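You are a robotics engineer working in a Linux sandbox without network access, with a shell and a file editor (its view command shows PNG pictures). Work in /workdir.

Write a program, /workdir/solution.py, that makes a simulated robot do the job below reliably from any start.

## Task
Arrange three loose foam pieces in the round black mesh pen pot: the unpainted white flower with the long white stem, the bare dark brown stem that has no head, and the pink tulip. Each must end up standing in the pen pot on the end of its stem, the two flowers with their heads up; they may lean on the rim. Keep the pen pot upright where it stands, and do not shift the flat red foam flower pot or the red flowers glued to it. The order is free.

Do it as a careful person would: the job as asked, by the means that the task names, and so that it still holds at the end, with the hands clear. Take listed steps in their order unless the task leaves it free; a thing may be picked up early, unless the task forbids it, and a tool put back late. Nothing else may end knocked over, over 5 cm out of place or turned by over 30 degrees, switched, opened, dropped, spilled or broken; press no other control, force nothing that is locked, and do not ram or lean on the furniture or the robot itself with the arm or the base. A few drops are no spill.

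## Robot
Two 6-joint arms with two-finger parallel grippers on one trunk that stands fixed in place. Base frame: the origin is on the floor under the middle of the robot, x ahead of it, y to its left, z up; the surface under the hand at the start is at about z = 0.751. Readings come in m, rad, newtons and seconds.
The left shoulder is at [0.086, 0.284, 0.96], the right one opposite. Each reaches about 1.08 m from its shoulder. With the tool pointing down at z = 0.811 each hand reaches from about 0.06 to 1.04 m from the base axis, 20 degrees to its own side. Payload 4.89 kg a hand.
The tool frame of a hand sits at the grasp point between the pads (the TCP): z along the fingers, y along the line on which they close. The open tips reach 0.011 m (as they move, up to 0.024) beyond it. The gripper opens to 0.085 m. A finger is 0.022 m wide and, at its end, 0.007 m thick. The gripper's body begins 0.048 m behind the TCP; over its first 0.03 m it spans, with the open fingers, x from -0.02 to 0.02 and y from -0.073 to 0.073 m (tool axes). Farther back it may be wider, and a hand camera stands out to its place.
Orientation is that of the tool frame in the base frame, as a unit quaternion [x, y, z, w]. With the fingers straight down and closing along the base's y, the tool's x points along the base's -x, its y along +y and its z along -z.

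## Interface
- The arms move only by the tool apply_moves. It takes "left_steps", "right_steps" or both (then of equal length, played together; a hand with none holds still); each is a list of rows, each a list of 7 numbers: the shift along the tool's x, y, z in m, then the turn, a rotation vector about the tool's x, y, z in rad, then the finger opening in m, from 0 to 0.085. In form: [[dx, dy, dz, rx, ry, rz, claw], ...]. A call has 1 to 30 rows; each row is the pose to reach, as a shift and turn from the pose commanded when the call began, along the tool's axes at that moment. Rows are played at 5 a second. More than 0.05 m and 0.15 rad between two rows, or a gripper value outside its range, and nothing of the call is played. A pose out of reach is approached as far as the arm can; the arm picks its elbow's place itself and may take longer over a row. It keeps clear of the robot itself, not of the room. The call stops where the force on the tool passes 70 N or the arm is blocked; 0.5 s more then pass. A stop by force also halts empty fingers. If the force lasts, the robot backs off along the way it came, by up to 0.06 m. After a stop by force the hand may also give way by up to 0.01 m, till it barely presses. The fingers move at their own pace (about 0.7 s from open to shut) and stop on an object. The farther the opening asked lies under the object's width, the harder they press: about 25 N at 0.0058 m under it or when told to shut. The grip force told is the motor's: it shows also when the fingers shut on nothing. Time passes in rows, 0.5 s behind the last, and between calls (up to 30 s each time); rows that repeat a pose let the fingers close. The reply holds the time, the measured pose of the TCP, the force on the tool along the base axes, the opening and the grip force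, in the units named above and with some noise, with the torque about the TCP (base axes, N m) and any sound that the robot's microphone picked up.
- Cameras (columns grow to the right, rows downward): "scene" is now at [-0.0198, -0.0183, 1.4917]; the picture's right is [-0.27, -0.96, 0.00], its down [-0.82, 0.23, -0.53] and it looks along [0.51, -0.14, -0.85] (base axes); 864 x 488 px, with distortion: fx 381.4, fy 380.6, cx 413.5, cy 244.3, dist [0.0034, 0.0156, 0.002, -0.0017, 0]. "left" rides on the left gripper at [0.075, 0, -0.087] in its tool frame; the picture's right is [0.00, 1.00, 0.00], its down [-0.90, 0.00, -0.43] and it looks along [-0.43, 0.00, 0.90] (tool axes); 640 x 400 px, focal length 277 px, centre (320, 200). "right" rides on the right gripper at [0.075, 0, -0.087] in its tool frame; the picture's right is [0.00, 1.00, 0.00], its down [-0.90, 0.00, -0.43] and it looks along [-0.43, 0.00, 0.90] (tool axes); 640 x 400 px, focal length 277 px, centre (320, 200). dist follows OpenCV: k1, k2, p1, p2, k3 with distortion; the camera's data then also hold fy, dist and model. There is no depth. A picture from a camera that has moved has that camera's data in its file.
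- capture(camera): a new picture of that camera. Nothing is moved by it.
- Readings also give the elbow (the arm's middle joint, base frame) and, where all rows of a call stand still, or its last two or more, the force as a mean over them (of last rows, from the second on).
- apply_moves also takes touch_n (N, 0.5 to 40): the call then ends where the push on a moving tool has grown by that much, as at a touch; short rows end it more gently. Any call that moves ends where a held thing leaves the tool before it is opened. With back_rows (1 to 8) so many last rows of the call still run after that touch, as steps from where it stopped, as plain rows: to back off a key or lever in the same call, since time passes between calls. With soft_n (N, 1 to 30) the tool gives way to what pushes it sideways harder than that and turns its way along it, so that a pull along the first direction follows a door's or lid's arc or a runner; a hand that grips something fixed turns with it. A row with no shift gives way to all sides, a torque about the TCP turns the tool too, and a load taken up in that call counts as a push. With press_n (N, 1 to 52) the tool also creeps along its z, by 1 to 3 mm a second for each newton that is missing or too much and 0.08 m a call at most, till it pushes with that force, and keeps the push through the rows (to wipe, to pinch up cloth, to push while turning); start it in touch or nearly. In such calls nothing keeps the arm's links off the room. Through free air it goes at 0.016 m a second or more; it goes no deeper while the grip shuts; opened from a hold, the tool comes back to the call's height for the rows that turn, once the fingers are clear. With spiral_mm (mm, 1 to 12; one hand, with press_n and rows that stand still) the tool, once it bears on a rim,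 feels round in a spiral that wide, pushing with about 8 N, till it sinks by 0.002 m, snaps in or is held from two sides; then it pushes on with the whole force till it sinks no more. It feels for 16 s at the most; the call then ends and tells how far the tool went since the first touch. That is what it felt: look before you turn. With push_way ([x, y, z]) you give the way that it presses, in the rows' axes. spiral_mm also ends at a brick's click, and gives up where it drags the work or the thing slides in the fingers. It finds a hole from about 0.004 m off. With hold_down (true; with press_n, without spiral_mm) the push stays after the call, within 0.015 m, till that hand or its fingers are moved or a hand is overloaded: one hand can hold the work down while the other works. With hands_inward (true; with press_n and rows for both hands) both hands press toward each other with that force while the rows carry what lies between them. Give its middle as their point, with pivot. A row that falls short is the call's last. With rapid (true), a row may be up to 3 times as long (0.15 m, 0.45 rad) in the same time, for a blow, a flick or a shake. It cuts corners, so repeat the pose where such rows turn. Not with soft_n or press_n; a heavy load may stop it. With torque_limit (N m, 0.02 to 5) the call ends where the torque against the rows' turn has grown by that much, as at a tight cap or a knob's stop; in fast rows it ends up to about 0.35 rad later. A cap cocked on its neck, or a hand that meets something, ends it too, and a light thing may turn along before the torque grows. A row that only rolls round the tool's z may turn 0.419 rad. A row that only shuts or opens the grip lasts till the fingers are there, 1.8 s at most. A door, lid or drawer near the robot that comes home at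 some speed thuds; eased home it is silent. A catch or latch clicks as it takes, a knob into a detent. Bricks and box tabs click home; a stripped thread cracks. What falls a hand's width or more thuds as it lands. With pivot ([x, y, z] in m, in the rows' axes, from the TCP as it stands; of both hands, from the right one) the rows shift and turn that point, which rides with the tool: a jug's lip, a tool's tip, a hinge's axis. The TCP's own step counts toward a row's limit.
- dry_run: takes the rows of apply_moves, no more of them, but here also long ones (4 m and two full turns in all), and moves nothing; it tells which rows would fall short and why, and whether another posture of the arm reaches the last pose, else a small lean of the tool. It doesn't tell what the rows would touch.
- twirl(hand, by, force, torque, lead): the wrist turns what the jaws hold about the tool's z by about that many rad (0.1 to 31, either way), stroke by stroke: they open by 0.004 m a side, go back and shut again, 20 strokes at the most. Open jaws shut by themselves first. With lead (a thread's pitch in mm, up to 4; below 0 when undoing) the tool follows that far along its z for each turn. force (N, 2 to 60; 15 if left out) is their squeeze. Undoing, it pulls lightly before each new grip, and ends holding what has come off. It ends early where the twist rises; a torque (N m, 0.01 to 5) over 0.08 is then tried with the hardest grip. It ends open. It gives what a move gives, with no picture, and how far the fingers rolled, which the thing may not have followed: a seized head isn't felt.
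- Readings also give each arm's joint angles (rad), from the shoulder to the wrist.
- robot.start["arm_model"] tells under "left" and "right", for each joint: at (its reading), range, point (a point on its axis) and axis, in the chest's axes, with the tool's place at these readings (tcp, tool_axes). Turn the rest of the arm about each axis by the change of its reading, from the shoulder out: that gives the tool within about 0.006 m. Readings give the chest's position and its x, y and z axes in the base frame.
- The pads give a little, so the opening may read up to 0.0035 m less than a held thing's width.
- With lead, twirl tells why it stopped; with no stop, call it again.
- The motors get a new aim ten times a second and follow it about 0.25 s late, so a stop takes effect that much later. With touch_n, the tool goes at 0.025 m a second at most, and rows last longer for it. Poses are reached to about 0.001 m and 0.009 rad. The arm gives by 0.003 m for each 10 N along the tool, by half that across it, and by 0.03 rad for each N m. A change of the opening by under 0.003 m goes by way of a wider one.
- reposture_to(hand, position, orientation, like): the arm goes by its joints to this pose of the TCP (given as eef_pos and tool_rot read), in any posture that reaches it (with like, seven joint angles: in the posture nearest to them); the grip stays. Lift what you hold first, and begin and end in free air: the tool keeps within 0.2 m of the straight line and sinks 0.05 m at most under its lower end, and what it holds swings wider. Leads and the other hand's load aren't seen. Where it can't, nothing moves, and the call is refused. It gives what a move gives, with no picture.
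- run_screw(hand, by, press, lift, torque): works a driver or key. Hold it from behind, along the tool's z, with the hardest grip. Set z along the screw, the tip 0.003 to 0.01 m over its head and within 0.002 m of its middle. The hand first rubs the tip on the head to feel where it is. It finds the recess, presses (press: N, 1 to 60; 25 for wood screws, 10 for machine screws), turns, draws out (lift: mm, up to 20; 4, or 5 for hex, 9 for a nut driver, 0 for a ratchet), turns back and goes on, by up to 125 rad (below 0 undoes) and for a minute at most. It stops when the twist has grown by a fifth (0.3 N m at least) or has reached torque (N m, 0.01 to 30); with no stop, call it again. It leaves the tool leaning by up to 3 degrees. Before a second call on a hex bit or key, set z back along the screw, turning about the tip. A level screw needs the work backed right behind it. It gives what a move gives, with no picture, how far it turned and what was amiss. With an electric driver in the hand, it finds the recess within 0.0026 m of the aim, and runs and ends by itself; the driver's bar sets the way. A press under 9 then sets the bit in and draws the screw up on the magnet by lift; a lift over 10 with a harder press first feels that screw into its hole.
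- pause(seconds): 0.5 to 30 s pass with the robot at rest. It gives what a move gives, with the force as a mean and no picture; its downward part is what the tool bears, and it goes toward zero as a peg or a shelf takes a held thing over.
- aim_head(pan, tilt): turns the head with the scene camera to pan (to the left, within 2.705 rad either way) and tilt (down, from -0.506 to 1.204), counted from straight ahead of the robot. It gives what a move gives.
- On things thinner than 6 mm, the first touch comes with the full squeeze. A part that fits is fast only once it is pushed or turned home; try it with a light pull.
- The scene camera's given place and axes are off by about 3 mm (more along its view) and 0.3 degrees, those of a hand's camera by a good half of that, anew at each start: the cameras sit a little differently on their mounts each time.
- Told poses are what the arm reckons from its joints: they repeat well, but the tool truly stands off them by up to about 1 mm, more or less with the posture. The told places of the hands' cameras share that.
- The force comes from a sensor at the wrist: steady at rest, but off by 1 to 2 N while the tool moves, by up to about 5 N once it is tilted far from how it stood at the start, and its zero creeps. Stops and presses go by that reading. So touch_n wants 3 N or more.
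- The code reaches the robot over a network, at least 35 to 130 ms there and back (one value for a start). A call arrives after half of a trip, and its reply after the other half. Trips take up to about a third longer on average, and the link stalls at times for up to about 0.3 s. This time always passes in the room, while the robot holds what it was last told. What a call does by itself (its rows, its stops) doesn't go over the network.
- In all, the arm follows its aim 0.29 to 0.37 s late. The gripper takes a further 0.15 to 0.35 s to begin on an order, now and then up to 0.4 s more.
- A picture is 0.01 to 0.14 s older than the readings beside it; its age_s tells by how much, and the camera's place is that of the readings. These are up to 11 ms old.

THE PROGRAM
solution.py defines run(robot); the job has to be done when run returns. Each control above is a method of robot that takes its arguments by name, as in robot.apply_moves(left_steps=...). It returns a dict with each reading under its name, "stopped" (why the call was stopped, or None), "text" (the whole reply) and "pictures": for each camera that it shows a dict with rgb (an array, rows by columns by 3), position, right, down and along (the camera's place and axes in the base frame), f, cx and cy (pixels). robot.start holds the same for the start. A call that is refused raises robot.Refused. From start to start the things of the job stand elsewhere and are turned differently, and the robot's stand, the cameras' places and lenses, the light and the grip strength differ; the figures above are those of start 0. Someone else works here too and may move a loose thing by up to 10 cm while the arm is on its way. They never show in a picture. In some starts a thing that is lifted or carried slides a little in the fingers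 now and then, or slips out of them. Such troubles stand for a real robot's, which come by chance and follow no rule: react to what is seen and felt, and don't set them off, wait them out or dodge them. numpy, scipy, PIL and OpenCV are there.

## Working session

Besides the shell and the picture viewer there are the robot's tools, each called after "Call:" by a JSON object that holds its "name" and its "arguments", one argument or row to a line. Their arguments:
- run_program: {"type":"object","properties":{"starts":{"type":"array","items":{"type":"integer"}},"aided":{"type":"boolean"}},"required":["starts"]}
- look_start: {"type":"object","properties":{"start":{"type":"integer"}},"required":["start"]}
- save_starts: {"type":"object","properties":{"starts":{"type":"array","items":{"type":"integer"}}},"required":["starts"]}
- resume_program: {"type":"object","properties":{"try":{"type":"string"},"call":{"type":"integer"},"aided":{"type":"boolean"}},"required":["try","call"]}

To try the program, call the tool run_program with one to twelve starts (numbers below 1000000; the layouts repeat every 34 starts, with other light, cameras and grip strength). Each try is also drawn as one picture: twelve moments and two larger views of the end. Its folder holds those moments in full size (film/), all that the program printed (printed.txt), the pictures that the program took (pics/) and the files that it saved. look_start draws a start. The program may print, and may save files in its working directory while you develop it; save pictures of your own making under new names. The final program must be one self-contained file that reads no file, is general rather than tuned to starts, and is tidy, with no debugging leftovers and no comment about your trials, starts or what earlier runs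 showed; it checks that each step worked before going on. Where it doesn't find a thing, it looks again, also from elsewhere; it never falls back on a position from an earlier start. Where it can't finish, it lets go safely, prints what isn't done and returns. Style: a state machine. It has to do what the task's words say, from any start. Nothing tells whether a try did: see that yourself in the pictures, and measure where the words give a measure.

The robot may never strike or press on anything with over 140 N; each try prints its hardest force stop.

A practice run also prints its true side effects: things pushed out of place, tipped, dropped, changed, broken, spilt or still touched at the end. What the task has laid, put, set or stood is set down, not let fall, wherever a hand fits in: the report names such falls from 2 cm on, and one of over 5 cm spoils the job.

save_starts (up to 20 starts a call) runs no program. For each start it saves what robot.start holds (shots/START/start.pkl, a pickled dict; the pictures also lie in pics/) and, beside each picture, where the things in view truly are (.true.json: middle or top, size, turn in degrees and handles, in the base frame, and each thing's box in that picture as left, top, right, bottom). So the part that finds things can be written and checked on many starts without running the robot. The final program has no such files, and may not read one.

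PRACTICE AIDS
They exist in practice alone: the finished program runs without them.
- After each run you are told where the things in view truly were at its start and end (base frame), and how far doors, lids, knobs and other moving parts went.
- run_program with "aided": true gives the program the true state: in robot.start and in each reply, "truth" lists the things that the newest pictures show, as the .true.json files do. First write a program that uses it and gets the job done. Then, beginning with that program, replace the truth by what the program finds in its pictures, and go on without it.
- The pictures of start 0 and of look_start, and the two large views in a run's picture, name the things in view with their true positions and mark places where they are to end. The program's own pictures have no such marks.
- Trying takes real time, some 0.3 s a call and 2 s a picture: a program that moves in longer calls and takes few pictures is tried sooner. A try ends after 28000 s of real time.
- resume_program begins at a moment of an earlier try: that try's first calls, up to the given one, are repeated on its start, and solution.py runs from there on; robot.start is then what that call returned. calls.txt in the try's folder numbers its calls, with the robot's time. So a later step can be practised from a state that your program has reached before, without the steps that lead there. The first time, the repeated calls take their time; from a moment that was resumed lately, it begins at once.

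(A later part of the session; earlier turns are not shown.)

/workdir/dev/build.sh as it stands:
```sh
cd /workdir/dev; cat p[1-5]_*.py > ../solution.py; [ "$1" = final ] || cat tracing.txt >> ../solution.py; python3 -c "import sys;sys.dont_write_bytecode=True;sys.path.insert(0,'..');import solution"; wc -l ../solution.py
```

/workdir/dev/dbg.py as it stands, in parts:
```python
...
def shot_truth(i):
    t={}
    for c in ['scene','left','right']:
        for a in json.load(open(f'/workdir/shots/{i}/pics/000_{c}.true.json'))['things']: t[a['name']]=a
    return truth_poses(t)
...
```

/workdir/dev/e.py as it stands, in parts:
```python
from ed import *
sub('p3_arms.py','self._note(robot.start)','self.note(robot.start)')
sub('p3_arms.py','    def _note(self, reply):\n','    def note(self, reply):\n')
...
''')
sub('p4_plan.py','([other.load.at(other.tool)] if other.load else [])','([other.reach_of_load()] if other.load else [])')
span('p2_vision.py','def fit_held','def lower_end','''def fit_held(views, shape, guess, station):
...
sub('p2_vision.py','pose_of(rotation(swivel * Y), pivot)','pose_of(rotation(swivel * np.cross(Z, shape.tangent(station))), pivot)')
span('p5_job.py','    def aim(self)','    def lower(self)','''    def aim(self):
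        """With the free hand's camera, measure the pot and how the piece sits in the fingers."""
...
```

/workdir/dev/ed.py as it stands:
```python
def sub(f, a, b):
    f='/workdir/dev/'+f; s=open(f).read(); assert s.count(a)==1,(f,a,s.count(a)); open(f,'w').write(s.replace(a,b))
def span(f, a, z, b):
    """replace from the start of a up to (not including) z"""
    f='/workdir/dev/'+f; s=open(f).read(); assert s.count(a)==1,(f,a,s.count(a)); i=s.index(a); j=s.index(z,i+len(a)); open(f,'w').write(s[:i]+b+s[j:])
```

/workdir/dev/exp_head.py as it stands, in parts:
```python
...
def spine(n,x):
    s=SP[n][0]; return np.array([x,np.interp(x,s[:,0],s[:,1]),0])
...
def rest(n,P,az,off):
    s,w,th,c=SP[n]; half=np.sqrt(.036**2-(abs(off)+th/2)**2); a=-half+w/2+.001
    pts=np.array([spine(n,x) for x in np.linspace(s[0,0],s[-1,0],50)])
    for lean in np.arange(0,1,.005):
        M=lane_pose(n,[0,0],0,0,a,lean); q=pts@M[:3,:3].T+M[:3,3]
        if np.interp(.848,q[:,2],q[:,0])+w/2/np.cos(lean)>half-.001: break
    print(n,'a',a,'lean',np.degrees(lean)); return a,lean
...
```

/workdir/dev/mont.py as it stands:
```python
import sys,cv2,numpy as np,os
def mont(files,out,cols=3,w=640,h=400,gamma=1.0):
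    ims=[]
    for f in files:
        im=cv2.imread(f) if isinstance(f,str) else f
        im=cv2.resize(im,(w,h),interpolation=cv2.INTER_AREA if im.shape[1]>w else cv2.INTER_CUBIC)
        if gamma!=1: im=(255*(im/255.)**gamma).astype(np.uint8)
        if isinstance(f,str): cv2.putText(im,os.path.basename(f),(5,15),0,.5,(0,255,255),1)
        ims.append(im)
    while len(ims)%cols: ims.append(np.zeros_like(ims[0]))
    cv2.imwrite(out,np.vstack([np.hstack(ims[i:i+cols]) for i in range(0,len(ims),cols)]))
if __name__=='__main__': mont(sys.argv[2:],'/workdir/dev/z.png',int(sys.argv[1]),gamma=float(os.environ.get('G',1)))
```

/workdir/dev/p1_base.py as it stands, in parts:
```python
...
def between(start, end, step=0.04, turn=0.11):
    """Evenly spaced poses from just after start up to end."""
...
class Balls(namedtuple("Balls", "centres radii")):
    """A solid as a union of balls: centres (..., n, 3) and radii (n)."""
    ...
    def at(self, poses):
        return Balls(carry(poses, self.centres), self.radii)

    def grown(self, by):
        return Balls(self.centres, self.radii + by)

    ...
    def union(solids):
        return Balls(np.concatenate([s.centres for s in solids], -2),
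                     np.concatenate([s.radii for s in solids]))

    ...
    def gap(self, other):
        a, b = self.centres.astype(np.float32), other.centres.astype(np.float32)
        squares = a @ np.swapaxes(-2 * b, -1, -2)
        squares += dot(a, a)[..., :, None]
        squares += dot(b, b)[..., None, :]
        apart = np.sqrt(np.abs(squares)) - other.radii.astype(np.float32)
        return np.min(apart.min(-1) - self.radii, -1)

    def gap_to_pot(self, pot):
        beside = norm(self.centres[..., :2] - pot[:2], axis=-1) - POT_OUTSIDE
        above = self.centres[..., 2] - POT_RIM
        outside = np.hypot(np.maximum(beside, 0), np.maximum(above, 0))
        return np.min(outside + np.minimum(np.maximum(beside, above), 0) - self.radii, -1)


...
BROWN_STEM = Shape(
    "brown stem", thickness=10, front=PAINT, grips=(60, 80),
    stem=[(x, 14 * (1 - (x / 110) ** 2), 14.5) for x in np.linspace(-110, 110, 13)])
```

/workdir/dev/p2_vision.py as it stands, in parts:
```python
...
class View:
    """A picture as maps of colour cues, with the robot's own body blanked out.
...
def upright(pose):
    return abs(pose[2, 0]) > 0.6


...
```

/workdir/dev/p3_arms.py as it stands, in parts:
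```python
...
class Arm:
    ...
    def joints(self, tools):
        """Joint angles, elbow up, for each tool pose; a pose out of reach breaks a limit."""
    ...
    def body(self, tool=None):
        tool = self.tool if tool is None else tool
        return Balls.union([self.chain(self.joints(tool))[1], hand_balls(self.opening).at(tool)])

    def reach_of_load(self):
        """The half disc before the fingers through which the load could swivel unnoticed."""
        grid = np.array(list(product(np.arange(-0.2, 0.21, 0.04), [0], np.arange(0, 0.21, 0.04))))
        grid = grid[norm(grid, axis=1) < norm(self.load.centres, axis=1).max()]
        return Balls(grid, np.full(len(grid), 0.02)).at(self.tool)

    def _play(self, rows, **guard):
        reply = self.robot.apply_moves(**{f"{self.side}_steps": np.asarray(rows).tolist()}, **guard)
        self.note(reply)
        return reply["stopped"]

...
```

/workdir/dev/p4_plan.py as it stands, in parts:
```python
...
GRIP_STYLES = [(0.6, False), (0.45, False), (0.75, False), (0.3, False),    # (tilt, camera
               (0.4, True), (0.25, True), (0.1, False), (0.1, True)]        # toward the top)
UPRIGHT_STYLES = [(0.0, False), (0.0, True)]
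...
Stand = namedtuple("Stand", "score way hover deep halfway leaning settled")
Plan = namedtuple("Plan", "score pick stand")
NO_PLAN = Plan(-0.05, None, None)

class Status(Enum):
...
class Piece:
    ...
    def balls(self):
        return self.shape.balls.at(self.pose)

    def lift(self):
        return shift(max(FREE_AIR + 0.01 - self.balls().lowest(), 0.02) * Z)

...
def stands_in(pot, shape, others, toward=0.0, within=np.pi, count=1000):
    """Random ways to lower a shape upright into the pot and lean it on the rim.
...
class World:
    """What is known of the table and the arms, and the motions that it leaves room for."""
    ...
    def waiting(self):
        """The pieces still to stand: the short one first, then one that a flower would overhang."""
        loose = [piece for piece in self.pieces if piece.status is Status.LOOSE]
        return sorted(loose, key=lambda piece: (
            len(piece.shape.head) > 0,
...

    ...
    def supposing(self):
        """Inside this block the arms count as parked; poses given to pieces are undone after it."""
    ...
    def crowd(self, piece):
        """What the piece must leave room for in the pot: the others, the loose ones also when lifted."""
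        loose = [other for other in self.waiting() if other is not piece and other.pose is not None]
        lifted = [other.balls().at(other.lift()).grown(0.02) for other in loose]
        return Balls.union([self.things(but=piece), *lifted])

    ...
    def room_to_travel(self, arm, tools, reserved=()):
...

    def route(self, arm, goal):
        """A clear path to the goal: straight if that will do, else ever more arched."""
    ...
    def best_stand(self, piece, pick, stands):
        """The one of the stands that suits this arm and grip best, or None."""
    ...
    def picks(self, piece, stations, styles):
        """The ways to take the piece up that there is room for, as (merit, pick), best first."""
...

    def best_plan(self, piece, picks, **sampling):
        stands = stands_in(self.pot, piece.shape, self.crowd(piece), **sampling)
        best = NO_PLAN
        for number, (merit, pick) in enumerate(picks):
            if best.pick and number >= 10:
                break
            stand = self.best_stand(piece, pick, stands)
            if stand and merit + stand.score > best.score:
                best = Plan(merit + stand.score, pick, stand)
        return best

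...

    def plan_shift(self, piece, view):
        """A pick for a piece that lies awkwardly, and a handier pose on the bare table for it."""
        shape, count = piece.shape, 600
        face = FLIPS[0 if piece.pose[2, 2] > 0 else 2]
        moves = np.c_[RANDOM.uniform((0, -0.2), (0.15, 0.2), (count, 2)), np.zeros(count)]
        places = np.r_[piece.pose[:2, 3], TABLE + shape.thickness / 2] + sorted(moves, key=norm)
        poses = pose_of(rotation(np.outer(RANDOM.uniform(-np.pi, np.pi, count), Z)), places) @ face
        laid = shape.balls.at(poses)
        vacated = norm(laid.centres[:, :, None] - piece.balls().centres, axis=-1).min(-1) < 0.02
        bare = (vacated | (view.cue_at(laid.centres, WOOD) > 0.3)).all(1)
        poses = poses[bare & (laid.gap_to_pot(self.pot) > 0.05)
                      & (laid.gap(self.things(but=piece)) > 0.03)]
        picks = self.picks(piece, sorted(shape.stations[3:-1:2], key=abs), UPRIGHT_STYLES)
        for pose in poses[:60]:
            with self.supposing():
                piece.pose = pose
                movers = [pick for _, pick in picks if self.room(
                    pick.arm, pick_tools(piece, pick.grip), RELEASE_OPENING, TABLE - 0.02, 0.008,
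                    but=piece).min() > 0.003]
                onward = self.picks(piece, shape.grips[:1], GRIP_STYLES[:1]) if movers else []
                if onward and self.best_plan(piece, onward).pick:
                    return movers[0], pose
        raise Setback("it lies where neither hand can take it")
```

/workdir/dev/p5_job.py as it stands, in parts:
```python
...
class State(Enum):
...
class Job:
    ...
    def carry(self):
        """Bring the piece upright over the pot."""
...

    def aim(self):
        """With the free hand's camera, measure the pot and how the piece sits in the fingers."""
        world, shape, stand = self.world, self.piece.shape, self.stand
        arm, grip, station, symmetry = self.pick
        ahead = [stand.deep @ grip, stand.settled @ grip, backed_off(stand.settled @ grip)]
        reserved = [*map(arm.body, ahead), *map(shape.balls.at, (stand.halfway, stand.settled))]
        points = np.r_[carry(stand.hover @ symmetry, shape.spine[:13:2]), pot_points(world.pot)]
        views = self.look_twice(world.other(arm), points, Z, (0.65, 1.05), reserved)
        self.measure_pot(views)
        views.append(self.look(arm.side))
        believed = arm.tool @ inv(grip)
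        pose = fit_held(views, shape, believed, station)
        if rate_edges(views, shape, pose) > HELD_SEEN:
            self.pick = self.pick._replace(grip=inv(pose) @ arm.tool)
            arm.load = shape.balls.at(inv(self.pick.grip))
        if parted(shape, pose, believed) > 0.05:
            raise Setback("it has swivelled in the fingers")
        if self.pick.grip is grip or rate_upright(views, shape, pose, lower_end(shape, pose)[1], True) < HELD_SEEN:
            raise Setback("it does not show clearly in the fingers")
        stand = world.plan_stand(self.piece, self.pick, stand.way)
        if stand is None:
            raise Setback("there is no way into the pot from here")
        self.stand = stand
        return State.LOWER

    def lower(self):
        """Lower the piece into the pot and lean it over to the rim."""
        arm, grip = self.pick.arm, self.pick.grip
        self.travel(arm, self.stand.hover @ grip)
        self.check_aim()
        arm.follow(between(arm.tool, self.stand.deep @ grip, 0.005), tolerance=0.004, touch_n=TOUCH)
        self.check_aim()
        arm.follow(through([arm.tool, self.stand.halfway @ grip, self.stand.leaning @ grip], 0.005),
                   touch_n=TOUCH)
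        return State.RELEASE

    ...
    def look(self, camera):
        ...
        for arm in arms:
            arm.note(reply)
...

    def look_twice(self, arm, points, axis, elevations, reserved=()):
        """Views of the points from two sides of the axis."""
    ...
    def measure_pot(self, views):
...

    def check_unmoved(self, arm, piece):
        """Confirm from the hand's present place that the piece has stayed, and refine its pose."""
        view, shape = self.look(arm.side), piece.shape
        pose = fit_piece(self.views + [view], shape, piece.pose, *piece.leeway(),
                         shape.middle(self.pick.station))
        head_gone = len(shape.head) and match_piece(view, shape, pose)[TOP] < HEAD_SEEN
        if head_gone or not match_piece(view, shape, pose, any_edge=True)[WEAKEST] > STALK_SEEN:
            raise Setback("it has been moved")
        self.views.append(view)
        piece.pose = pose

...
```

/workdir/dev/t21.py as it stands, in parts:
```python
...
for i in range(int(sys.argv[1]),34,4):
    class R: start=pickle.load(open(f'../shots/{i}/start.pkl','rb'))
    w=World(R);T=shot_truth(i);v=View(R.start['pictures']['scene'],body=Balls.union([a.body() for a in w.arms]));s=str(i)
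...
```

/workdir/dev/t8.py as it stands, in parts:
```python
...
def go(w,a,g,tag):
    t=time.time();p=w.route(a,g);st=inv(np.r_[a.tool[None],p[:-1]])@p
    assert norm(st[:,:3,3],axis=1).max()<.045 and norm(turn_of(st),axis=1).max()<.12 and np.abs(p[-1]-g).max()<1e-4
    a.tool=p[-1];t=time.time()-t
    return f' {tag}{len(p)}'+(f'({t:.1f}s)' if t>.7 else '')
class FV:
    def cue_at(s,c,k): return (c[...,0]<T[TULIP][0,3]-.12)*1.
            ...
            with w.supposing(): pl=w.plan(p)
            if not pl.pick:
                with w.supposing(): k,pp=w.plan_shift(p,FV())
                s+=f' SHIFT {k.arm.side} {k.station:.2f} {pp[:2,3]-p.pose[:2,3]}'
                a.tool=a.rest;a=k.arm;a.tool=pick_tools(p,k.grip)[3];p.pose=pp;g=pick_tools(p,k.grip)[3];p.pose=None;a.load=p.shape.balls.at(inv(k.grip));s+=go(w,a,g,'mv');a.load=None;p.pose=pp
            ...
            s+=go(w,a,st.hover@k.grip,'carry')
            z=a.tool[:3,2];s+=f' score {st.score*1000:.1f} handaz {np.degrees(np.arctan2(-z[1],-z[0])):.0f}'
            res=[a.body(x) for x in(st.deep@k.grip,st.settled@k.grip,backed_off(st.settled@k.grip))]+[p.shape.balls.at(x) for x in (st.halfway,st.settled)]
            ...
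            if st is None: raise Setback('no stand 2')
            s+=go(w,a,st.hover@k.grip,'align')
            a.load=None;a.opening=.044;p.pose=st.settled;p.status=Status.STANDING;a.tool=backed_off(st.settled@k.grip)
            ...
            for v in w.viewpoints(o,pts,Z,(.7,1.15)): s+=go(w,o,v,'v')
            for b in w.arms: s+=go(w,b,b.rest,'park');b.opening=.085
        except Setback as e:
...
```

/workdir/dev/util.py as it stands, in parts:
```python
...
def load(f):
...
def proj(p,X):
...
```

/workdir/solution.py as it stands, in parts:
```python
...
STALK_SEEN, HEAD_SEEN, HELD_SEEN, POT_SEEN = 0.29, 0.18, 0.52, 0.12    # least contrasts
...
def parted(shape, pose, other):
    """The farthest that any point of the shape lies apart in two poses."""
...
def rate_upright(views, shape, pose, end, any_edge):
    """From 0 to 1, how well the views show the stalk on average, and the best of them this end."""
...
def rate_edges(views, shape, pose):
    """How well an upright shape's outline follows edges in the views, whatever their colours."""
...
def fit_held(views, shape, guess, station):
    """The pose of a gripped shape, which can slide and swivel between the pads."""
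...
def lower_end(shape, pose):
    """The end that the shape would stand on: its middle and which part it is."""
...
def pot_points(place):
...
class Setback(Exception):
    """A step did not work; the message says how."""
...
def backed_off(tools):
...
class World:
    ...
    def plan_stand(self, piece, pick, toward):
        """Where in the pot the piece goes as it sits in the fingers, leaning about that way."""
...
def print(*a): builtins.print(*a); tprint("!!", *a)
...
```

```bash
cd /workdir/dev && grep -h -B3 -E 'FAIL|SHIFT' o1.txt o2.txt b.txt | cut -c1-190
```

```text
10 pot [0.529 0.068]  park10 park11
   brown v11 v10 left tilt 0.60 A0 st -0.06 2.1s appr16 carry15 score 25.4 handaz 62 o11 o9 az [-68. -10.] d [0.31 0.31] align1 v12 v6 park18 park12 2.7s
   pink  v12 v12 left tilt 0.30 A0 st -0.018 0.4s PARK16 appr32 carry18 score 17.0 handaz 67 o10 o9 az [-88. -25.] d [0.29 0.28] align2 v8 v6 park27 park18 1.1s
   white v11 v11 FAIL it lies where neither hand can take it 3.7s
--
16 pot [0.448 0.129]  park8 park11
   brown v11 v14 left tilt 0.60 A0 st -0.06 2.1s appr19 carry33 score 22.8 handaz 21 o10 o15 az [-126.  -69.] d [0.28 0.3 ] align1 v3 v13 park22 park11 2.8s
   white v13 v14 left tilt 0.10 A0 st 0.03 0.4s PARK13 appr12 carry27 score 22.7 handaz 58 o10 o11 az [-70. -13.] d [0.36 0.33] align3 v5 v7 park21 park13 1.2s
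   pink  v13 v11 FAIL it lies where neither hand can take it 0.2s
--
19 pot [0.431 0.145]  park9 park8
   brown v9 v10 left tilt 0.40 A1 st 0.06 1.9s appr13 carry17 score 26.7 handaz 77 o11 o13 az [-82.  -6.] d [0.29 0.28] align1 v6 v8 park14 park19 2.6s
   pink  v13 v12 right tilt 0.60 A0 st -0.018 0.9s PARK13 appr30 carry26 score 23.0 handaz -106 o13 o16 az [ 49. -16.] d [0.31 0.38] align2 v13 v11 park16 park14 1.9s
   white v11 v13 SHIFT right 0.00 [0.006 0.002] mv35 right tilt 0.60 A0 st 0.03 0.6s appr6 carry16 score 22.8 handaz -93 o10 o12 az [103.  42.] d [0.43 0.26] align4 v6 v11 park22 park18 1.2s
--
   pink  v13 v10 right tilt 0.60 A0 st -0.018 1.3s appr43 carry27 score 21.6 handaz -123 o14 o10 az [114. 178.] d [0.34 0.28] align2 v7 v7 park13 park13 2.0s
   white v8 v10 right tilt 0.60 A0 st 0.03 0.5s appr13 carry28 score 22.2 handaz -75 o9 o17 az [87. 31.] d [0.27 0.26] align1 v7 v7 park11 park22 1.2s
3 pot [0.441 0.108]  park9 park9
   brown v11 v16 left tilt 0.40 A1 st -0.06 2.1s appr9 carry23 score 17.9 handaz -69 o6 o6 az [-123. -146.] d [0.5  0.58] align2 v16 v7 FAIL the left arm has no clear way 3.9s
--
   white v15 v11 right tilt 0.60 A0 st 0.03 0.4s appr20 carry26 score 21.7 handaz -80 o14 o8 az [110.  53.] d [0.32 0.28] align1 v23 v7 park11 park24 1.3s
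5 pot [0.514 0.061]  park8 park9
   brown v12 v11 left tilt 0.60 A0 st -0.06 2.2s appr10 carry22 score 23.3 handaz 78 o8 o9 az [-125.  170.] d [0.37 0.24] align2 v4 v8 park17 park14 2.7s
   pink  v13 v11 FAIL it lies where neither hand can take it 0.4s
--
19 pot [0.433 0.142]  park9 park8
   brown v9 v13 right tilt 0.45 A0 st 0.06 1.5s PARK17 appr17 carry26 score 25.5 handaz -80 o19 o11 az [95. 37.] d [0.28 0.29] align1 v8 v8 park9 park15 2.5s
   pink  v14 v11 right tilt 0.60 A0 st -0.018 0.9s appr44 carry22 score 22.1 handaz -78 o14 o35 az [ 114. -163.] d [0.33 0.27] align2 v6 v6 park12 park15 1.9s
   white v9 v11 SHIFT right 0.00 [ 0.003 -0.008] mv36 right tilt 0.60 A0 st 0.03 0.7s appr6 carry16 score 23.8 handaz -72 o10 o17 az [93. 25.] d [0.27 0.3 ] align1 v13 v5 park15 park23 1.4s
--
23 pot [ 0.373 -0.001]  park10 park7
   brown v9 v18 left tilt 0.60 A0 st -0.06 1.8s appr9 carry15 score 26.4 handaz 78 o10 o9 az [-60.   2.] d [0.3  0.29] align1 v10 v6 park16 park10 2.5s
   pink  v13 v10 right tilt 0.45 A0 st -0.018 1.0s appr39 carry23 score 19.9 handaz -100 o13 o30 az [ 82. 142.] d [0.35 0.27] align1 v7 v5 park10 park15 1.8s
   white v19 v12 SHIFT right 0.00 [0.002 0.013] mv21 right tilt 0.60 A0 st 0.03 0.9s appr30 carry20 score 20.0 handaz -72 o14 o7 az [74. 17.] d [0.34 0.31] align1 v16 v7 park10 park25 1.4s
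```

```bash
cd /workdir/dev && export OMP_NUM_THREADS=1 OPENBLAS_NUM_THREADS=1 && python3 - <<'E'
s=open('t8.py').read()
s=s.replace("            if not pl.pick:\n","            if not pl.pick:\n                pickle.dump(([(q.pose,q.status.name) for q in w.pieces],w.pot,w.pieces.index(p)),open(f'case_{sys.argv[1]}_{i}.pkl','wb'))\n")
s=s.replace("score {st.score*1000:.1f}","score {pl.stand.score*1000:.0f}>{st.score*1000:.0f} way {np.degrees(pl.stand.way):.0f}>{np.degrees(st.way):.0f}")
s=s.replace("s+=go(w,a,st.hover@k.grip,'align')","s+=go(w,a,st.hover@k.grip,'align')+f' >{np.degrees(st.way):.0f}'")
open('t8.py','w').write(s)
E
(python3 t8.py 0 0.0 > o1.txt 2>&1 &  python3 t8.py 3 0.02 > b.txt 2>&1; wait); grep -h -B3 -E 'FAIL it|SHIFT' o1.txt b.txt | cut -c1-190; ls case*
```

```text
10 pot [0.529 0.068]  park10 park11
   brown v11 v10 left tilt 0.60 A0 st -0.06 2.1s appr16 carry15 score 24>25 way 314>326 handaz 62 o11 o9 az [-68. -10.] d [0.31 0.31] align1 >325 v12 v6 park18 park12 2.7s
   pink  v12 v12 left tilt 0.30 A0 st -0.018 0.4s PARK16 appr32 carry18 score 12>17 way 196>186 handaz 67 o10 o9 az [-88. -25.] d [0.29 0.28] align2 >186 v8 v6 park27 park18 1.0s
   white v11 v11 FAIL it lies where neither hand can take it 3.6s
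--
16 pot [0.448 0.129]  park8 park11
   brown v11 v14 left tilt 0.60 A0 st -0.06 1.9s appr19 carry33 score 22>23 way 279>273 handaz 21 o10 o15 az [-126.  -69.] d [0.28 0.3 ] align1 >277 v3 v13 park22 park11 2.4s
   white v13 v14 left tilt 0.10 A0 st 0.03 0.3s PARK13 appr12 carry27 score 22>23 way 282>276 handaz 58 o10 o11 az [-70. -13.] d [0.36 0.33] align3 >288 v5 v7 park21 park13 0.9s
   pink  v13 v11 FAIL it lies where neither hand can take it 0.2s
--
   white v15 v11 right tilt 0.60 A0 st 0.03 0.4s appr20 carry26 score 22>22 way 204>203 handaz -80 o14 o8 az [110.  53.] d [0.32 0.28] align1 >203 v23 v7 park11 park24 1.1s
5 pot [0.514 0.061]  park8 park9
   brown v12 v11 left tilt 0.60 A0 st -0.06 2.1s appr10 carry22 score 22>23 way 305>313 handaz 78 o8 o9 az [-125.  170.] d [0.37 0.24] align2 >315 v4 v8 park17 park14 2.7s
   pink  v13 v11 FAIL it lies where neither hand can take it 0.4s
--
19 pot [0.433 0.142]  park9 park8
   brown v9 v13 right tilt 0.45 A0 st 0.06 1.5s PARK17 appr17 carry26 score 26>26 way 17>22 handaz -80 o19 o11 az [95. 37.] d [0.28 0.29] align1 >22 v8 v8 park9 park15 2.5s
   pink  v14 v11 right tilt 0.60 A0 st -0.018 0.9s appr44 carry22 score 22>22 way 17>14 handaz -78 o14 o35 az [ 114. -163.] d [0.33 0.27] align2 >22 v6 v6 park12 park15 1.9s
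   white v9 v11 SHIFT right 0.00 [ 0.003 -0.008] mv36 right tilt 0.60 A0 st 0.03 0.6s appr6 carry16 score 24>24 way 207>205 handaz -72 o10 o17 az [93. 25.] d [0.27 0.3 ] align1 >199 v13 v5 p
--
23 pot [ 0.373 -0.001]  park10 park7
   brown v9 v18 left tilt 0.60 A0 st -0.06 1.9s appr9 carry15 score 26>26 way 1>-0 handaz 78 o10 o9 az [-60.   2.] d [0.3  0.29] align1 >-2 v10 v6 park16 park10 2.7s
   pink  v13 v10 right tilt 0.45 A0 st -0.018 1.0s appr39 carry23 score 16>20 way 343>351 handaz -100 o13 o30 az [ 82. 142.] d [0.35 0.27] align1 >350 v7 v5 park10 park15 1.7s
   white v19 v12 SHIFT right 0.00 [0.002 0.013] mv21 right tilt 0.60 A0 st 0.03 0.9s appr30 carry20 score 20>20 way 202>205 handaz -72 o14 o7 az [74. 17.] d [0.34 0.31] align1 >204 v16 v7 pa
case_0_10.pkl
case_0_16.pkl
case_3_19.pkl
case_3_23.pkl
case_3_5.pkl
```

```bash
cd /workdir/dev && export OMP_NUM_THREADS=1 OPENBLAS_NUM_THREADS=1 && cat > t29.py <<'E'
from dbg import *
ims=[]
for f in sorted(glob.glob('case_*.pkl')):
    i=int(f.split('_')[2][:-4])
    class R: start=pickle.load(open(f'../shots/{i}/start.pkl','rb'))
    w=World(R);P,w.pot,k=pickle.load(open(f,'rb'))
    for q,(pose,s) in zip(w.pieces,P): q.pose,q.status=pose,Status[s]
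    p=w.pieces[k]
    for a in w.arms:a.tool=a.rest
    pk=w.picks(p,p.shape.grips,GRIP_STYLES)
    up=w.picks(p,sorted(p.shape.stations[3:-1:2],key=abs),UPRIGHT_STYLES)
    st=stands_in(w.pot,p.shape,w.crowd(p),count=3000)
    ok=sum(w.best_stand(p,k,st) is not None for _,k in pk)
    sv=[q.pose for q in w.pieces]
    for q in w.pieces:
        if q.status is not Status.LOOSE:q.pose=None
    free=len(w.picks(p,p.shape.grips,GRIP_STYLES));free2=len(w.picks(p,sorted(p.shape.stations[3:-1:2],key=abs),UPRIGHT_STYLES))
    for q,s in zip(w.pieces,sv):q.pose=s
    print(f,p.shape.name,'picks',len(pk),'(free',free,free2,') upright',len(up),'stands',len(st.score),'ok',ok,'gap to pot',p.balls().gap_to_pot(w.pot).round(3))
    im=np.full((400,400,3),255,np.uint8);px=lambda c:(int(200-(c[1]-w.pot[1]+.1)*550),int(200-(c[0]-w.pot[0])*550))
    cv2.circle(im,px(w.pot),22,(0,0,0),1)
    for q,c in zip(w.pieces,[(200,100,255),(150,150,150),(30,60,120)]):
        b=q.balls()
        for ce,r in zip(*b):cv2.circle(im,px(ce),int(r*550),c,-1 if q.status is Status.LOOSE else 1)
    cv2.putText(im,f,(5,15),0,.5,(0,0,0));ims.append(im)
mont(ims,'z.png',3,400,400)
E
python3 t29.py
```

```text
case_0_10.pkl white flower picks 24 (free 24 28 ) upright 24 stands 340 ok 0 gap to pot 0.215
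case_0_16.pkl pink tulip picks 0 (free 28 36 ) upright 19 stands 60 ok 0 gap to pot 0.053
case_3_19.pkl white flower picks 0 (free 0 22 ) upright 22 stands 347 ok 0 gap to pot 0.187
case_3_23.pkl white flower picks 6 (free 6 16 ) upright 16 stands 300 ok 1 gap to pot 0.292
case_3_5.pkl pink tulip picks 3 (free 28 35 ) upright 23 stands 600 ok 0 gap to pot 0.018
```

View /workdir/dev/z.png

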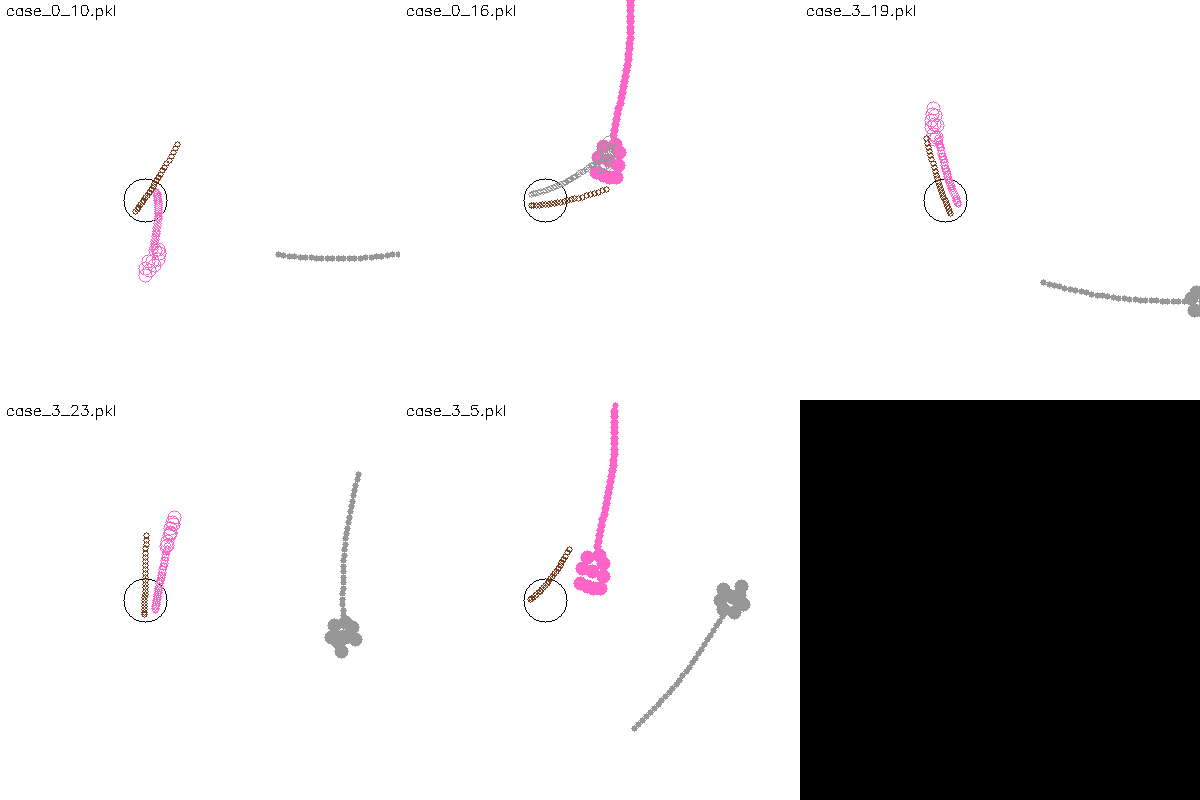

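```bash
cd /workdir/dev && export OMP_NUM_THREADS=1 OPENBLAS_NUM_THREADS=1 && cp p4_plan.py p4_old.txt && python3 - <<'E'
from ed import *
sub('p4_plan.py','''Plan = namedtuple("Plan", "score pick stand")
NO_PLAN = Plan(-0.05, None, None)''','''Plan = namedtuple("Plan", "score pick stand")
NO_PLAN = Plan(-0.05, None, None)''')
span('p4_plan.py','    def best_plan(','    def plan_shift(','''    def plans(self, piece, picks, **sampling):
        """Plans for those of the first picks that lead into the pot, best first."""
        stands, found = stands_in(self.pot, piece.shape, self.crowd(piece), **sampling), []
        for number, (merit, pick) in enumerate(picks):
            if found and number >= 10:
                break
            stand = self.best_stand(piece, pick, stands)
            if stand:
                found.append(Plan(merit + stand.score, pick, stand))
        return sorted(found, key=lambda plan: -plan.score)

    def plan(self, piece):
        """How to take and stand the piece so that the pieces after it keep a wide choice."""
        later = [other for other in self.waiting() if other is not piece and other.pose is not None]
        picks = self.picks(piece, piece.shape.grips, GRIP_STYLES)
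        plans = [plan for way in np.linspace(0, 2 * np.pi, 12, endpoint=False)
                 for plan in self.plans(piece, picks, toward=way, within=np.pi / 12, count=400)[:1]]

        def outlook(plan):
            total = plan.score
            with self.supposing():
                piece.pose = plan.stand.settled
                for other in later:
                    choice = self.plans(other, self.picks(other, other.shape.grips, GRIP_STYLES))
                    total += choice[0].score + 0.008 * np.log(len(choice)) if choice else NO_PLAN.score
                    other.pose = choice[0].stand.settled if choice else other.pose
            return total

        return max(plans, key=outlook, default=NO_PLAN)

''')
sub('p4_plan.py','if onward and self.best_plan(piece, onward).pick:','if onward and self.plans(piece, onward):')
s=open('t8.py').read()
s=s.replace("w.plan_shift(p,FV())","w.plan_shift(p,View(R.start['pictures']['scene']))")
open('t8.py','w').write(s)
E
rm case_*; for s in 0 2 4; do (python3 t8.py $s 0.0$((s/2)) > o_$s.txt 2>&1 &  python3 t8.py $((s+1)) 0.0$((s/2)) > o_$((s+1)).txt 2>&1; wait); done; grep -E 'FAIL|SHIFT|Error' o_?.txt | cut -c1-190; ls case*; python3 t29.py
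```

```text
o_0.txt:   pink  v12 v11 right tilt 0.60 A0 st -0.018 1.5s PARK14 appr30 carry20 score 21>22 way 33>39 handaz -67 o17 o8 az [ 36. -21.] d [0.31 0.38] FAIL the right arm has no clear way 3.2s
o_1.txt:   white v9 v11 SHIFT right 0.00 [0.023 0.007] mv32 right tilt 0.45 A0 st 0.03 0.8s appr5 carry16 score 21>21 way 165>164 handaz -104 o12 o9 az [90. 32.] d [0.32 0.3 ] align1 >157 v5
o_2.txt:   pink  v13 v11 right tilt 0.60 A0 st -0.018 1.5s PARK14 appr30 carry27 score 19>19 way 10>14 handaz -122 o11 o11 az [ 42. -18.] d [0.33 0.33] FAIL the right arm has no clear way 3.
o_2.txt:   brown v9 v12 left tilt 0.60 A0 st -0.06 2.8s appr10 carry17 score 24>26 way 45>34 handaz 117 o12 o8 az [-116. -176.] d [0.32 0.26] align2 >34 v7 v7 FAIL the left arm has no clear 
o_3.txt:   white v9 v10 SHIFT right -0.06 [ 0.013 -0.013] mv7 right tilt 0.60 A0 st 0.03 0.8s appr7 carry25 score 22>22 way 167>168 handaz -112 o18 o25 az [ 92. 170.] d [0.36 0.38] align1 >1
o_4.txt:   white v9 v11 SHIFT right -0.06 [ 0.016 -0.008] mv10 right tilt 0.60 A0 st 0.03 1.0s appr7 carry32 score 21>21 way 222>213 handaz -59 o8 o15 az [99. 39.] d [0.35 0.3 ] align1 >214 
o_4.txt:   pink  v13 v11 left tilt 0.30 A0 st -0.018 0.5s PARK14 appr32 carry42 score 9>10 way -15>-20 handaz -123 o11 o13 az [-74. -44.] d [0.4 0.3] align1 >-21 v14 v6 FAIL the left arm has
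o_4.txt:   white v14 v25 SHIFT right 0.00 [ 0.012 -0.136] mv4 right tilt 0.60 A0 st 0.03 2.2s appr6 carry21 score 18>19 way 200>189 handaz -88 o16 o7 az [ 45. -13.] d [0.31 0.27] align2 >208
o_5.txt:   pink  v16 v10 FAIL it lies where neither hand can take it 0.6s
o_5.txt:   white v9 v11 SHIFT right 0.00 [0.004 0.007] mv28 right tilt 0.60 A0 st 0.03 1.3s appr6 carry15 score 15>13 way 144>143 handaz -117 o13 o10 az [ 45. -19.] d [0.36 0.26] align2 >142
o_5.txt:   white v11 v6 SHIFT right -0.04 [ 0.005 -0.185] mv5 right tilt 0.60 A0 st 0.03 1.8s appr6 carry33 score 21>21 way 207>208 handaz -55 o10 o10 az [95. 23.] d [0.3  0.26] align1 >206 
case_1_19.pkl
case_3_19.pkl
case_4_16.pkl
case_4_8.pkl
case_5_19.pkl
case_5_31.pkl
case_5_5.pkl
case_1_19.pkl white flower picks 0 (free 0 24 ) upright 24 stands 149 ok 0 gap to pot 0.183
case_3_19.pkl white flower picks 0 (free 0 24 ) upright 24 stands 167 ok 0 gap to pot 0.185
case_4_16.pkl white flower picks 2 (free 14 40 ) upright 28 stands 600 ok 0 gap to pot 0.029
case_4_8.pkl white flower picks 0 (free 0 24 ) upright 22 stands 177 ok 0 gap to pot 0.184
case_5_19.pkl white flower picks 2 (free 2 30 ) upright 26 stands 202 ok 0 gap to pot 0.154
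case_5_31.pkl white flower picks 0 (free 0 24 ) upright 18 stands 595 ok 0 gap to pot 0.116
case_5_5.pkl pink tulip picks 3 (free 28 31 ) upright 20 stands 600 ok 0 gap to pot 0.022
```

```bash
cd /workdir/dev && export OMP_NUM_THREADS=1 OPENBLAS_NUM_THREADS=1 && grep -B2 'FAIL it' o_5.txt | cut -c1-200; python3 - <<'E'
s=open('t8.py').read()
s=s.replace("    t=time.time();p=w.route(a,g);st=","""    t=time.time()
    try:p=w.route(a,g)
    except Setback:
        e=np.array([a.tool,g]);print('   ROUTE',tag,a.side,w.room_to_travel(a,e),w.room_to_travel(a,between(*e)).min().round(3),a.joints(e).round(2).tolist(),'other gap',a.body().gap(w.other(a).body()).round(3),a.load and a.load.at(e).gap(w.other(a).body()).round(3));raise
    st=""")
s=s.replace("for b in w.arms: s+=","for b in sorted(w.arms,key=lambda arm:-w.room_to_travel(arm,arm.rest[None])[0]): s+=")
open('t8.py','w').write(s)
E
(python3 t8.py 0 0.0 > o_0.txt 2>&1 &  python3 t8.py 2 0.01 > o_2.txt 2>&1; wait); python3 t8.py 4 0.02 > o_4.txt 2>&1; grep -A1 ROUTE o_[024].txt | cut -c1-250
```

```text
5 pot [0.508 0.06 ]  park8 park9
   brown v18 v14 left tilt 0.60 A0 st -0.06 2.7s appr14 carry22 score 21>23 way 313>321 handaz 64 o10 o9 az [-73. -13.] d [0.3  0.29] align1 >323 v13 v6 park16 park14 3.2s
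   pink  v16 v10 FAIL it lies where neither hand can take it 0.6s
o_0.txt:   ROUTE align right [-0.021 -0.025] -0.025 [[0.31, -0.06, 2.15, 1.97, 0.6, -1.51], [0.31, -0.1, 2.22, 2.13, 0.59, -1.36]] other gap 0.042 [0.009 0.005]
o_0.txt-   pink  v12 v11 right tilt 0.60 A0 st -0.018 1.5s PARK14 appr30 carry20 score 21>22 way 33>39 handaz -67 o17 o8 az [ 36. -21.] d [0.31 0.38] FAIL the right arm has no clear way 3.4s
```

```bash
cd /workdir/dev && export OMP_NUM_THREADS=1 OPENBLAS_NUM_THREADS=1 && python3 - <<'E'
from ed import *
span('p3_arms.py','    def reach_of_load','    def _play','''    def reach_of_load(self):
        """The load, and the half disc before the fingers through which it could swivel unnoticed."""
        grid = np.array(list(product(np.arange(-0.2, 0.21, 0.04), [0], np.arange(0, 0.21, 0.04))))
        grid = grid[norm(grid, axis=1) < norm(self.load.centres, axis=1).max()]
        return Balls.union([self.load, Balls(grid, np.full(len(grid), 0.02))]).at(self.tool)

''')
E
cat > t30.py <<'E'
from dbg import *
i=5
class R: start=pickle.load(open(f'../shots/{i}/start.pkl','rb'))
w=World(R);P,w.pot,k=pickle.load(open('case_5_5.pkl','rb'));T=shot_truth(i)
for q,(pose,s) in zip(w.pieces,P): q.pose=pose
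b=w.pieces[2];b.pose=T[BROWN_STEM]
for a in w.arms:a.tool=a.rest
picks=w.picks(b,b.shape.grips,GRIP_STYLES);print(len(picks),b.pose[:3,3],[ (k.arm.side[0],k.station) for _,k in picks])
for way in np.linspace(0,2*np.pi,12,endpoint=False):
    for pl in w.plans(b,picks,toward=way,within=np.pi/12,count=400)[:1]:
        s=f'{np.degrees(pl.stand.way):.0f} {pl.pick.arm.side} {pl.score:.3f}'
        with w.supposing():
            b.pose=pl.stand.settled
            for o in w.waiting()[1:]:
                pk=w.picks(o,o.shape.grips,GRIP_STYLES);c=w.plans(o,pk);s+=f' | {o.shape.name[:5]} {len(pk)} {len(c)} '+(f'{c[0].score:.3f}' if c else '')
                if c:o.pose=c[0].stand.settled
        print(s)
E
python3 t30.py
```

```text
45 [0.439 0.183 0.755] [('l', np.float64(0.06)), ('l', np.float64(-0.06)), ('l', np.float64(-0.06)), ('l', np.float64(0.06)), ('l', np.float64(-0.06)), ('l', np.float64(-0.08)), ('l', np.float64(0.08)), ('l', np.float64(0.06)), ('l', np.float64(-0.06)), ('l', np.float64(-0.08)), ('r', np.float64(-0.06)), ('l', np.float64(0.08)), ('l', np.float64(0.06)), ('l', np.float64(-0.06)), ('l', np.float64(-0.08)), ('l', np.float64(-0.06)), ('l', np.float64(-0.08)), ('l', np.float64(0.06)), ('l', np.float64(0.08)), ('r', np.float64(-0.06)), ('l', np.float64(-0.06)), ('l', np.float64(0.08)), ('l', np.float64(0.06)), ('l', np.float64(-0.08)), ('r', np.float64(-0.08)), ('l', np.float64(-0.06)), ('l', np.float64(0.08)), ('l', np.float64(-0.08)), ('r', np.float64(-0.06)), ('r', np.float64(-0.06)), ('r', np.float64(0.06)), ('r', np.float64(-0.08)), ('l', np.float64(0.08)), ('l', np.float64(-0.08)), ('r', np.float64(-0.06)), ('r', np.float64(0.06)), ('l', np.float64(-0.08)), ('r', np.float64(-0.06)), ('r', np.float64(0.06)), ('r', np.float64(-0.08)), ('r', np.float64(-0.08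)), ('r', np.float64(0.08)), ('r', np.float64(-0.08)), ('r', np.float64(0.08)), ('r', np.float64(-0.08))]
4 left 0.026 | pink  10 0  | white 24 0 
25 left 0.025 | pink  15 0  | white 24 0 
48 left 0.024 | pink  19 0  | white 24 0 
104 left 0.020 | pink  25 0  | white 24 0 
134 left 0.022 | pink  26 0  | white 24 0 
148 left 0.023 | pink  26 0  | white 24 0 
182 left 0.023 | pink  25 0  | white 24 0 
215 left 0.013 | pink  25 0  | white 24 0 
225 left 0.013 | pink  25 0  | white 24 0 
265 left 0.023 | pink  24 0  | white 24 0 
288 left 0.020 | pink  20 6 0.013 | white 24 0 
343 left 0.025 | pink  4 0  | white 24 0 
```

```bash
cd /workdir/dev && export OMP_NUM_THREADS=1 OPENBLAS_NUM_THREADS=1 && python3 - <<'E'
from ed import *
sub('p4_plan.py','''        lifted = [other.balls().at(other.lift()).grown(0.02) for other in loose]
''','''        lifted = [other.balls().at(other.lift()).grown(0.02) for other in loose if not upright(other.pose)]
''')
E
python3 t30.py | tail -12; rm case_*; for s in 0 2 4; do (python3 t8.py $s 0.0$((s/2)) > o_$s.txt 2>&1 &  python3 t8.py $((s+1)) 0.0$((s/2)) > o_$((s+1)).txt 2>&1; wait); done; grep -E 'FAIL|SHIFT|Error|ROUTE' o_?.txt | cut -c1-230; python3 t29.py; head -12 o_0.txt
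```

```text
4 left 0.026 | pink  10 5 0.013 | white 24 10 0.023
25 left 0.025 | pink  15 8 0.017 | white 24 10 0.023
48 left 0.024 | pink  19 9 0.016 | white 24 10 0.023
104 left 0.020 | pink  25 10 0.018 | white 24 10 0.018
134 left 0.022 | pink  26 9 0.020 | white 24 10 0.019
148 left 0.023 | pink  26 10 0.020 | white 24 9 0.020
182 left 0.023 | pink  25 10 0.021 | white 24 10 0.019
215 left 0.013 | pink  25 10 0.019 | white 24 8 0.016
225 left 0.013 | pink  25 10 0.018 | white 24 8 0.017
265 left 0.023 | pink  24 10 0.017 | white 24 10 0.015
288 left 0.020 | pink  20 8 0.019 | white 24 4 0.013
343 left 0.025 | pink  4 2 0.009 | white 24 6 0.011
o_1.txt:   white v9 v11 SHIFT right 0.00 [0.007 0.   ] mv26 right tilt 0.60 A0 st 0.03 0.8s appr6 carry17 score 20>21 way 189>187 handaz -83 o10 o13 az [69. 14.] d [0.3  0.31] align3 >181 v3 v9 park24 park8 1.7s
o_3.txt:   white v9 v10 SHIFT right 0.00 [ 0.011 -0.015] mv37 right tilt 0.60 A0 st 0.03 0.7s appr6 carry17 score 21>22 way 157>162 handaz -107 o18 o7 az [ 18. -42.] d [0.32 0.38] align2 >163 v3 v16 park18 park28 1.5s
o_4.txt:   white v9 v11 SHIFT right -0.02 [0.002 0.01 ] mv8 right tilt 0.60 A0 st 0.03 0.8s appr7 carry34 score 23>23 way 206>210 handaz -51 o8 o10 az [110.  36.] d [0.3  0.34] align1 >211 v21 v7 park28 park8 1.6s
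o_5.txt:   white v11 v9 SHIFT right -0.12 [ 0.011 -0.069] mv3 right tilt 0.60 A0 st 0.03 2.4s appr28 carry33 score 21>22 way 198>201 handaz -47 o8 o12 az [102.  42.] d [0.29 0.27] align1 >201 v6 v7 park19 park28 3.1s
case_1_19.pkl white flower picks 0 (free 0 24 ) upright 24 stands 182 ok 0 gap to pot 0.183
case_3_19.pkl white flower picks 0 (free 0 24 ) upright 24 stands 151 ok 0 gap to pot 0.185
case_4_8.pkl white flower picks 0 (free 0 24 ) upright 16 stands 418 ok 0 gap to pot 0.184
case_5_31.pkl white flower picks 0 (free 0 24 ) upright 18 stands 599 ok 0 gap to pot 0.116
0 pot [0.358 0.102]  park10 park7
   brown v18 v11 left tilt 0.25 A1 st 0.06 5.5s appr16 carry26 score 26>26 way 167>165 handaz 66 o11 o7 az [-82. -23.] d [0.26 0.28] align1 >160 v7 v9 park13 park12 6.2s
   pink  v15 v11 right tilt 0.60 A0 st -0.018 1.7s PARK15 appr30 carry26 score 24>24 way 335>343 handaz -105 o12 o17 az [ 36. -30.] d [0.29 0.38] align1 >343 v10 v5 park17 park13 2.5s
   white v9 v20 right tilt 0.45 A0 st 0.03 0.6s appr36 carry17 score 21>20 way 157>161 handaz -84 o11 o11 az [103.  45.] d [0.28 0.28] align1 >163 v6 v10 park15 park22 1.2s
2 pot [0.497 0.22 ]  park8 park8
   brown v10 v15 left tilt 0.60 A0 st -0.08 4.5s appr7 carry27 score 26>27 way 18>11 handaz 90 o14 o11 az [-88. -25.] d [0.36 0.3 ] align1 >7 v13 v6 park16 park15 5.1s
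   pink  v16 v11 right tilt 0.60 A0 st -0.018 1.7s PARK15 appr30 carry25 score 22>22 way 6>4 handaz -89 o19 o14 az [ 155. -139.] d [0.29 0.29] align2 >1 v19 v8 park12 park16 2.5s
   white v14 v12 right tilt 0.60 A0 st 0.03 0.6s appr16 carry26 score 24>24 way 182>181 handaz -95 o17 o9 az [94. 40.] d [0.39 0.33] align2 >188 v19 v15 park24 park22 1.3s
4 pot [0.457 0.089]  park9 park9
   brown v17 v14 left tilt 0.60 A0 st -0.06 5.1s appr39 carry18 score 26>26 way 16>7 handaz 88 o12 o13 az [-74. -12.] d [0.31 0.29] align1 >12 v11 v10 park12 park16 6.0s
   pink  v14 v11 right tilt 0.60 A0 st -0.018 1.7s appr41 carry22 score 22>23 way 14>8 handaz -80 o22 o15 az [ 145. -137.] d [0.26 0.3 ] align1 >7 v22 v8 park17 park12 2.5s
   white v10 v10 right tilt 0.45 A0 st 0.03 0.6s appr21 carry16 score 23>23 way 172>173 handaz -90 o12 o9 az [76. 18.] d [0.32 0.31] align1 >170 v10 v9 park22 park20 1.5s
```

```bash
cd /workdir/dev && export OMP_NUM_THREADS=1 OPENBLAS_NUM_THREADS=1 && python3 - <<'E'
from ed import *
span('p5_job.py','    def aim(self):','    def lower(self)','''    def aim(self):
        """With the free hand's camera, measure the pot and how the piece sits in the fingers."""
        world, shape, stand = self.world, self.piece.shape, self.stand
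        arm, grip, _, symmetry = self.pick
        ahead = [stand.deep @ grip, stand.settled @ grip, backed_off(stand.settled @ grip)]
        reserved = [*map(arm.body, ahead), *map(shape.balls.at, (stand.halfway, stand.settled))]
        points = np.r_[carry(stand.hover @ symmetry, shape.spine[:13:2]), pot_points(world.pot)]
        views = self.look_twice(world.other(arm), points, Z, (0.65, 1.05), reserved)
        self.measure_pot(views)
        self.measure_grip([*views, self.look(arm.side)])
        stand = world.plan_stand(self.piece, self.pick, stand.way)
        if stand is None:
            raise Setback("there is no way into the pot from here")
        self.stand = stand
        return State.LOWER

''')
sub('p5_job.py','''    def check_unmoved(''','''    def measure_grip(self, views):
        shape, (arm, grip, station, _) = self.piece.shape, self.pick
        believed = arm.tool @ inv(grip)
        pose = fit_held(views, shape, believed, station)
        if rate_edges(views, shape, pose) < HELD_SEEN:
            raise Setback("it does not show clearly in the fingers")
        self.pick = self.pick._replace(grip=inv(pose) @ arm.tool)
        arm.load = shape.balls.at(inv(self.pick.grip))
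        if parted(shape, pose, believed) > 0.05:
            raise Setback("it has swivelled in the fingers")
        if rate_upright(views, shape, pose, lower_end(shape, pose)[1], any_edge=True) < HELD_SEEN:
            raise Setback("its lower end does not show clearly")

    def check_unmoved(''')
E
bash build.sh; cp ../solution.py sol_013.py
```

```text
1625 ../solution.py
```

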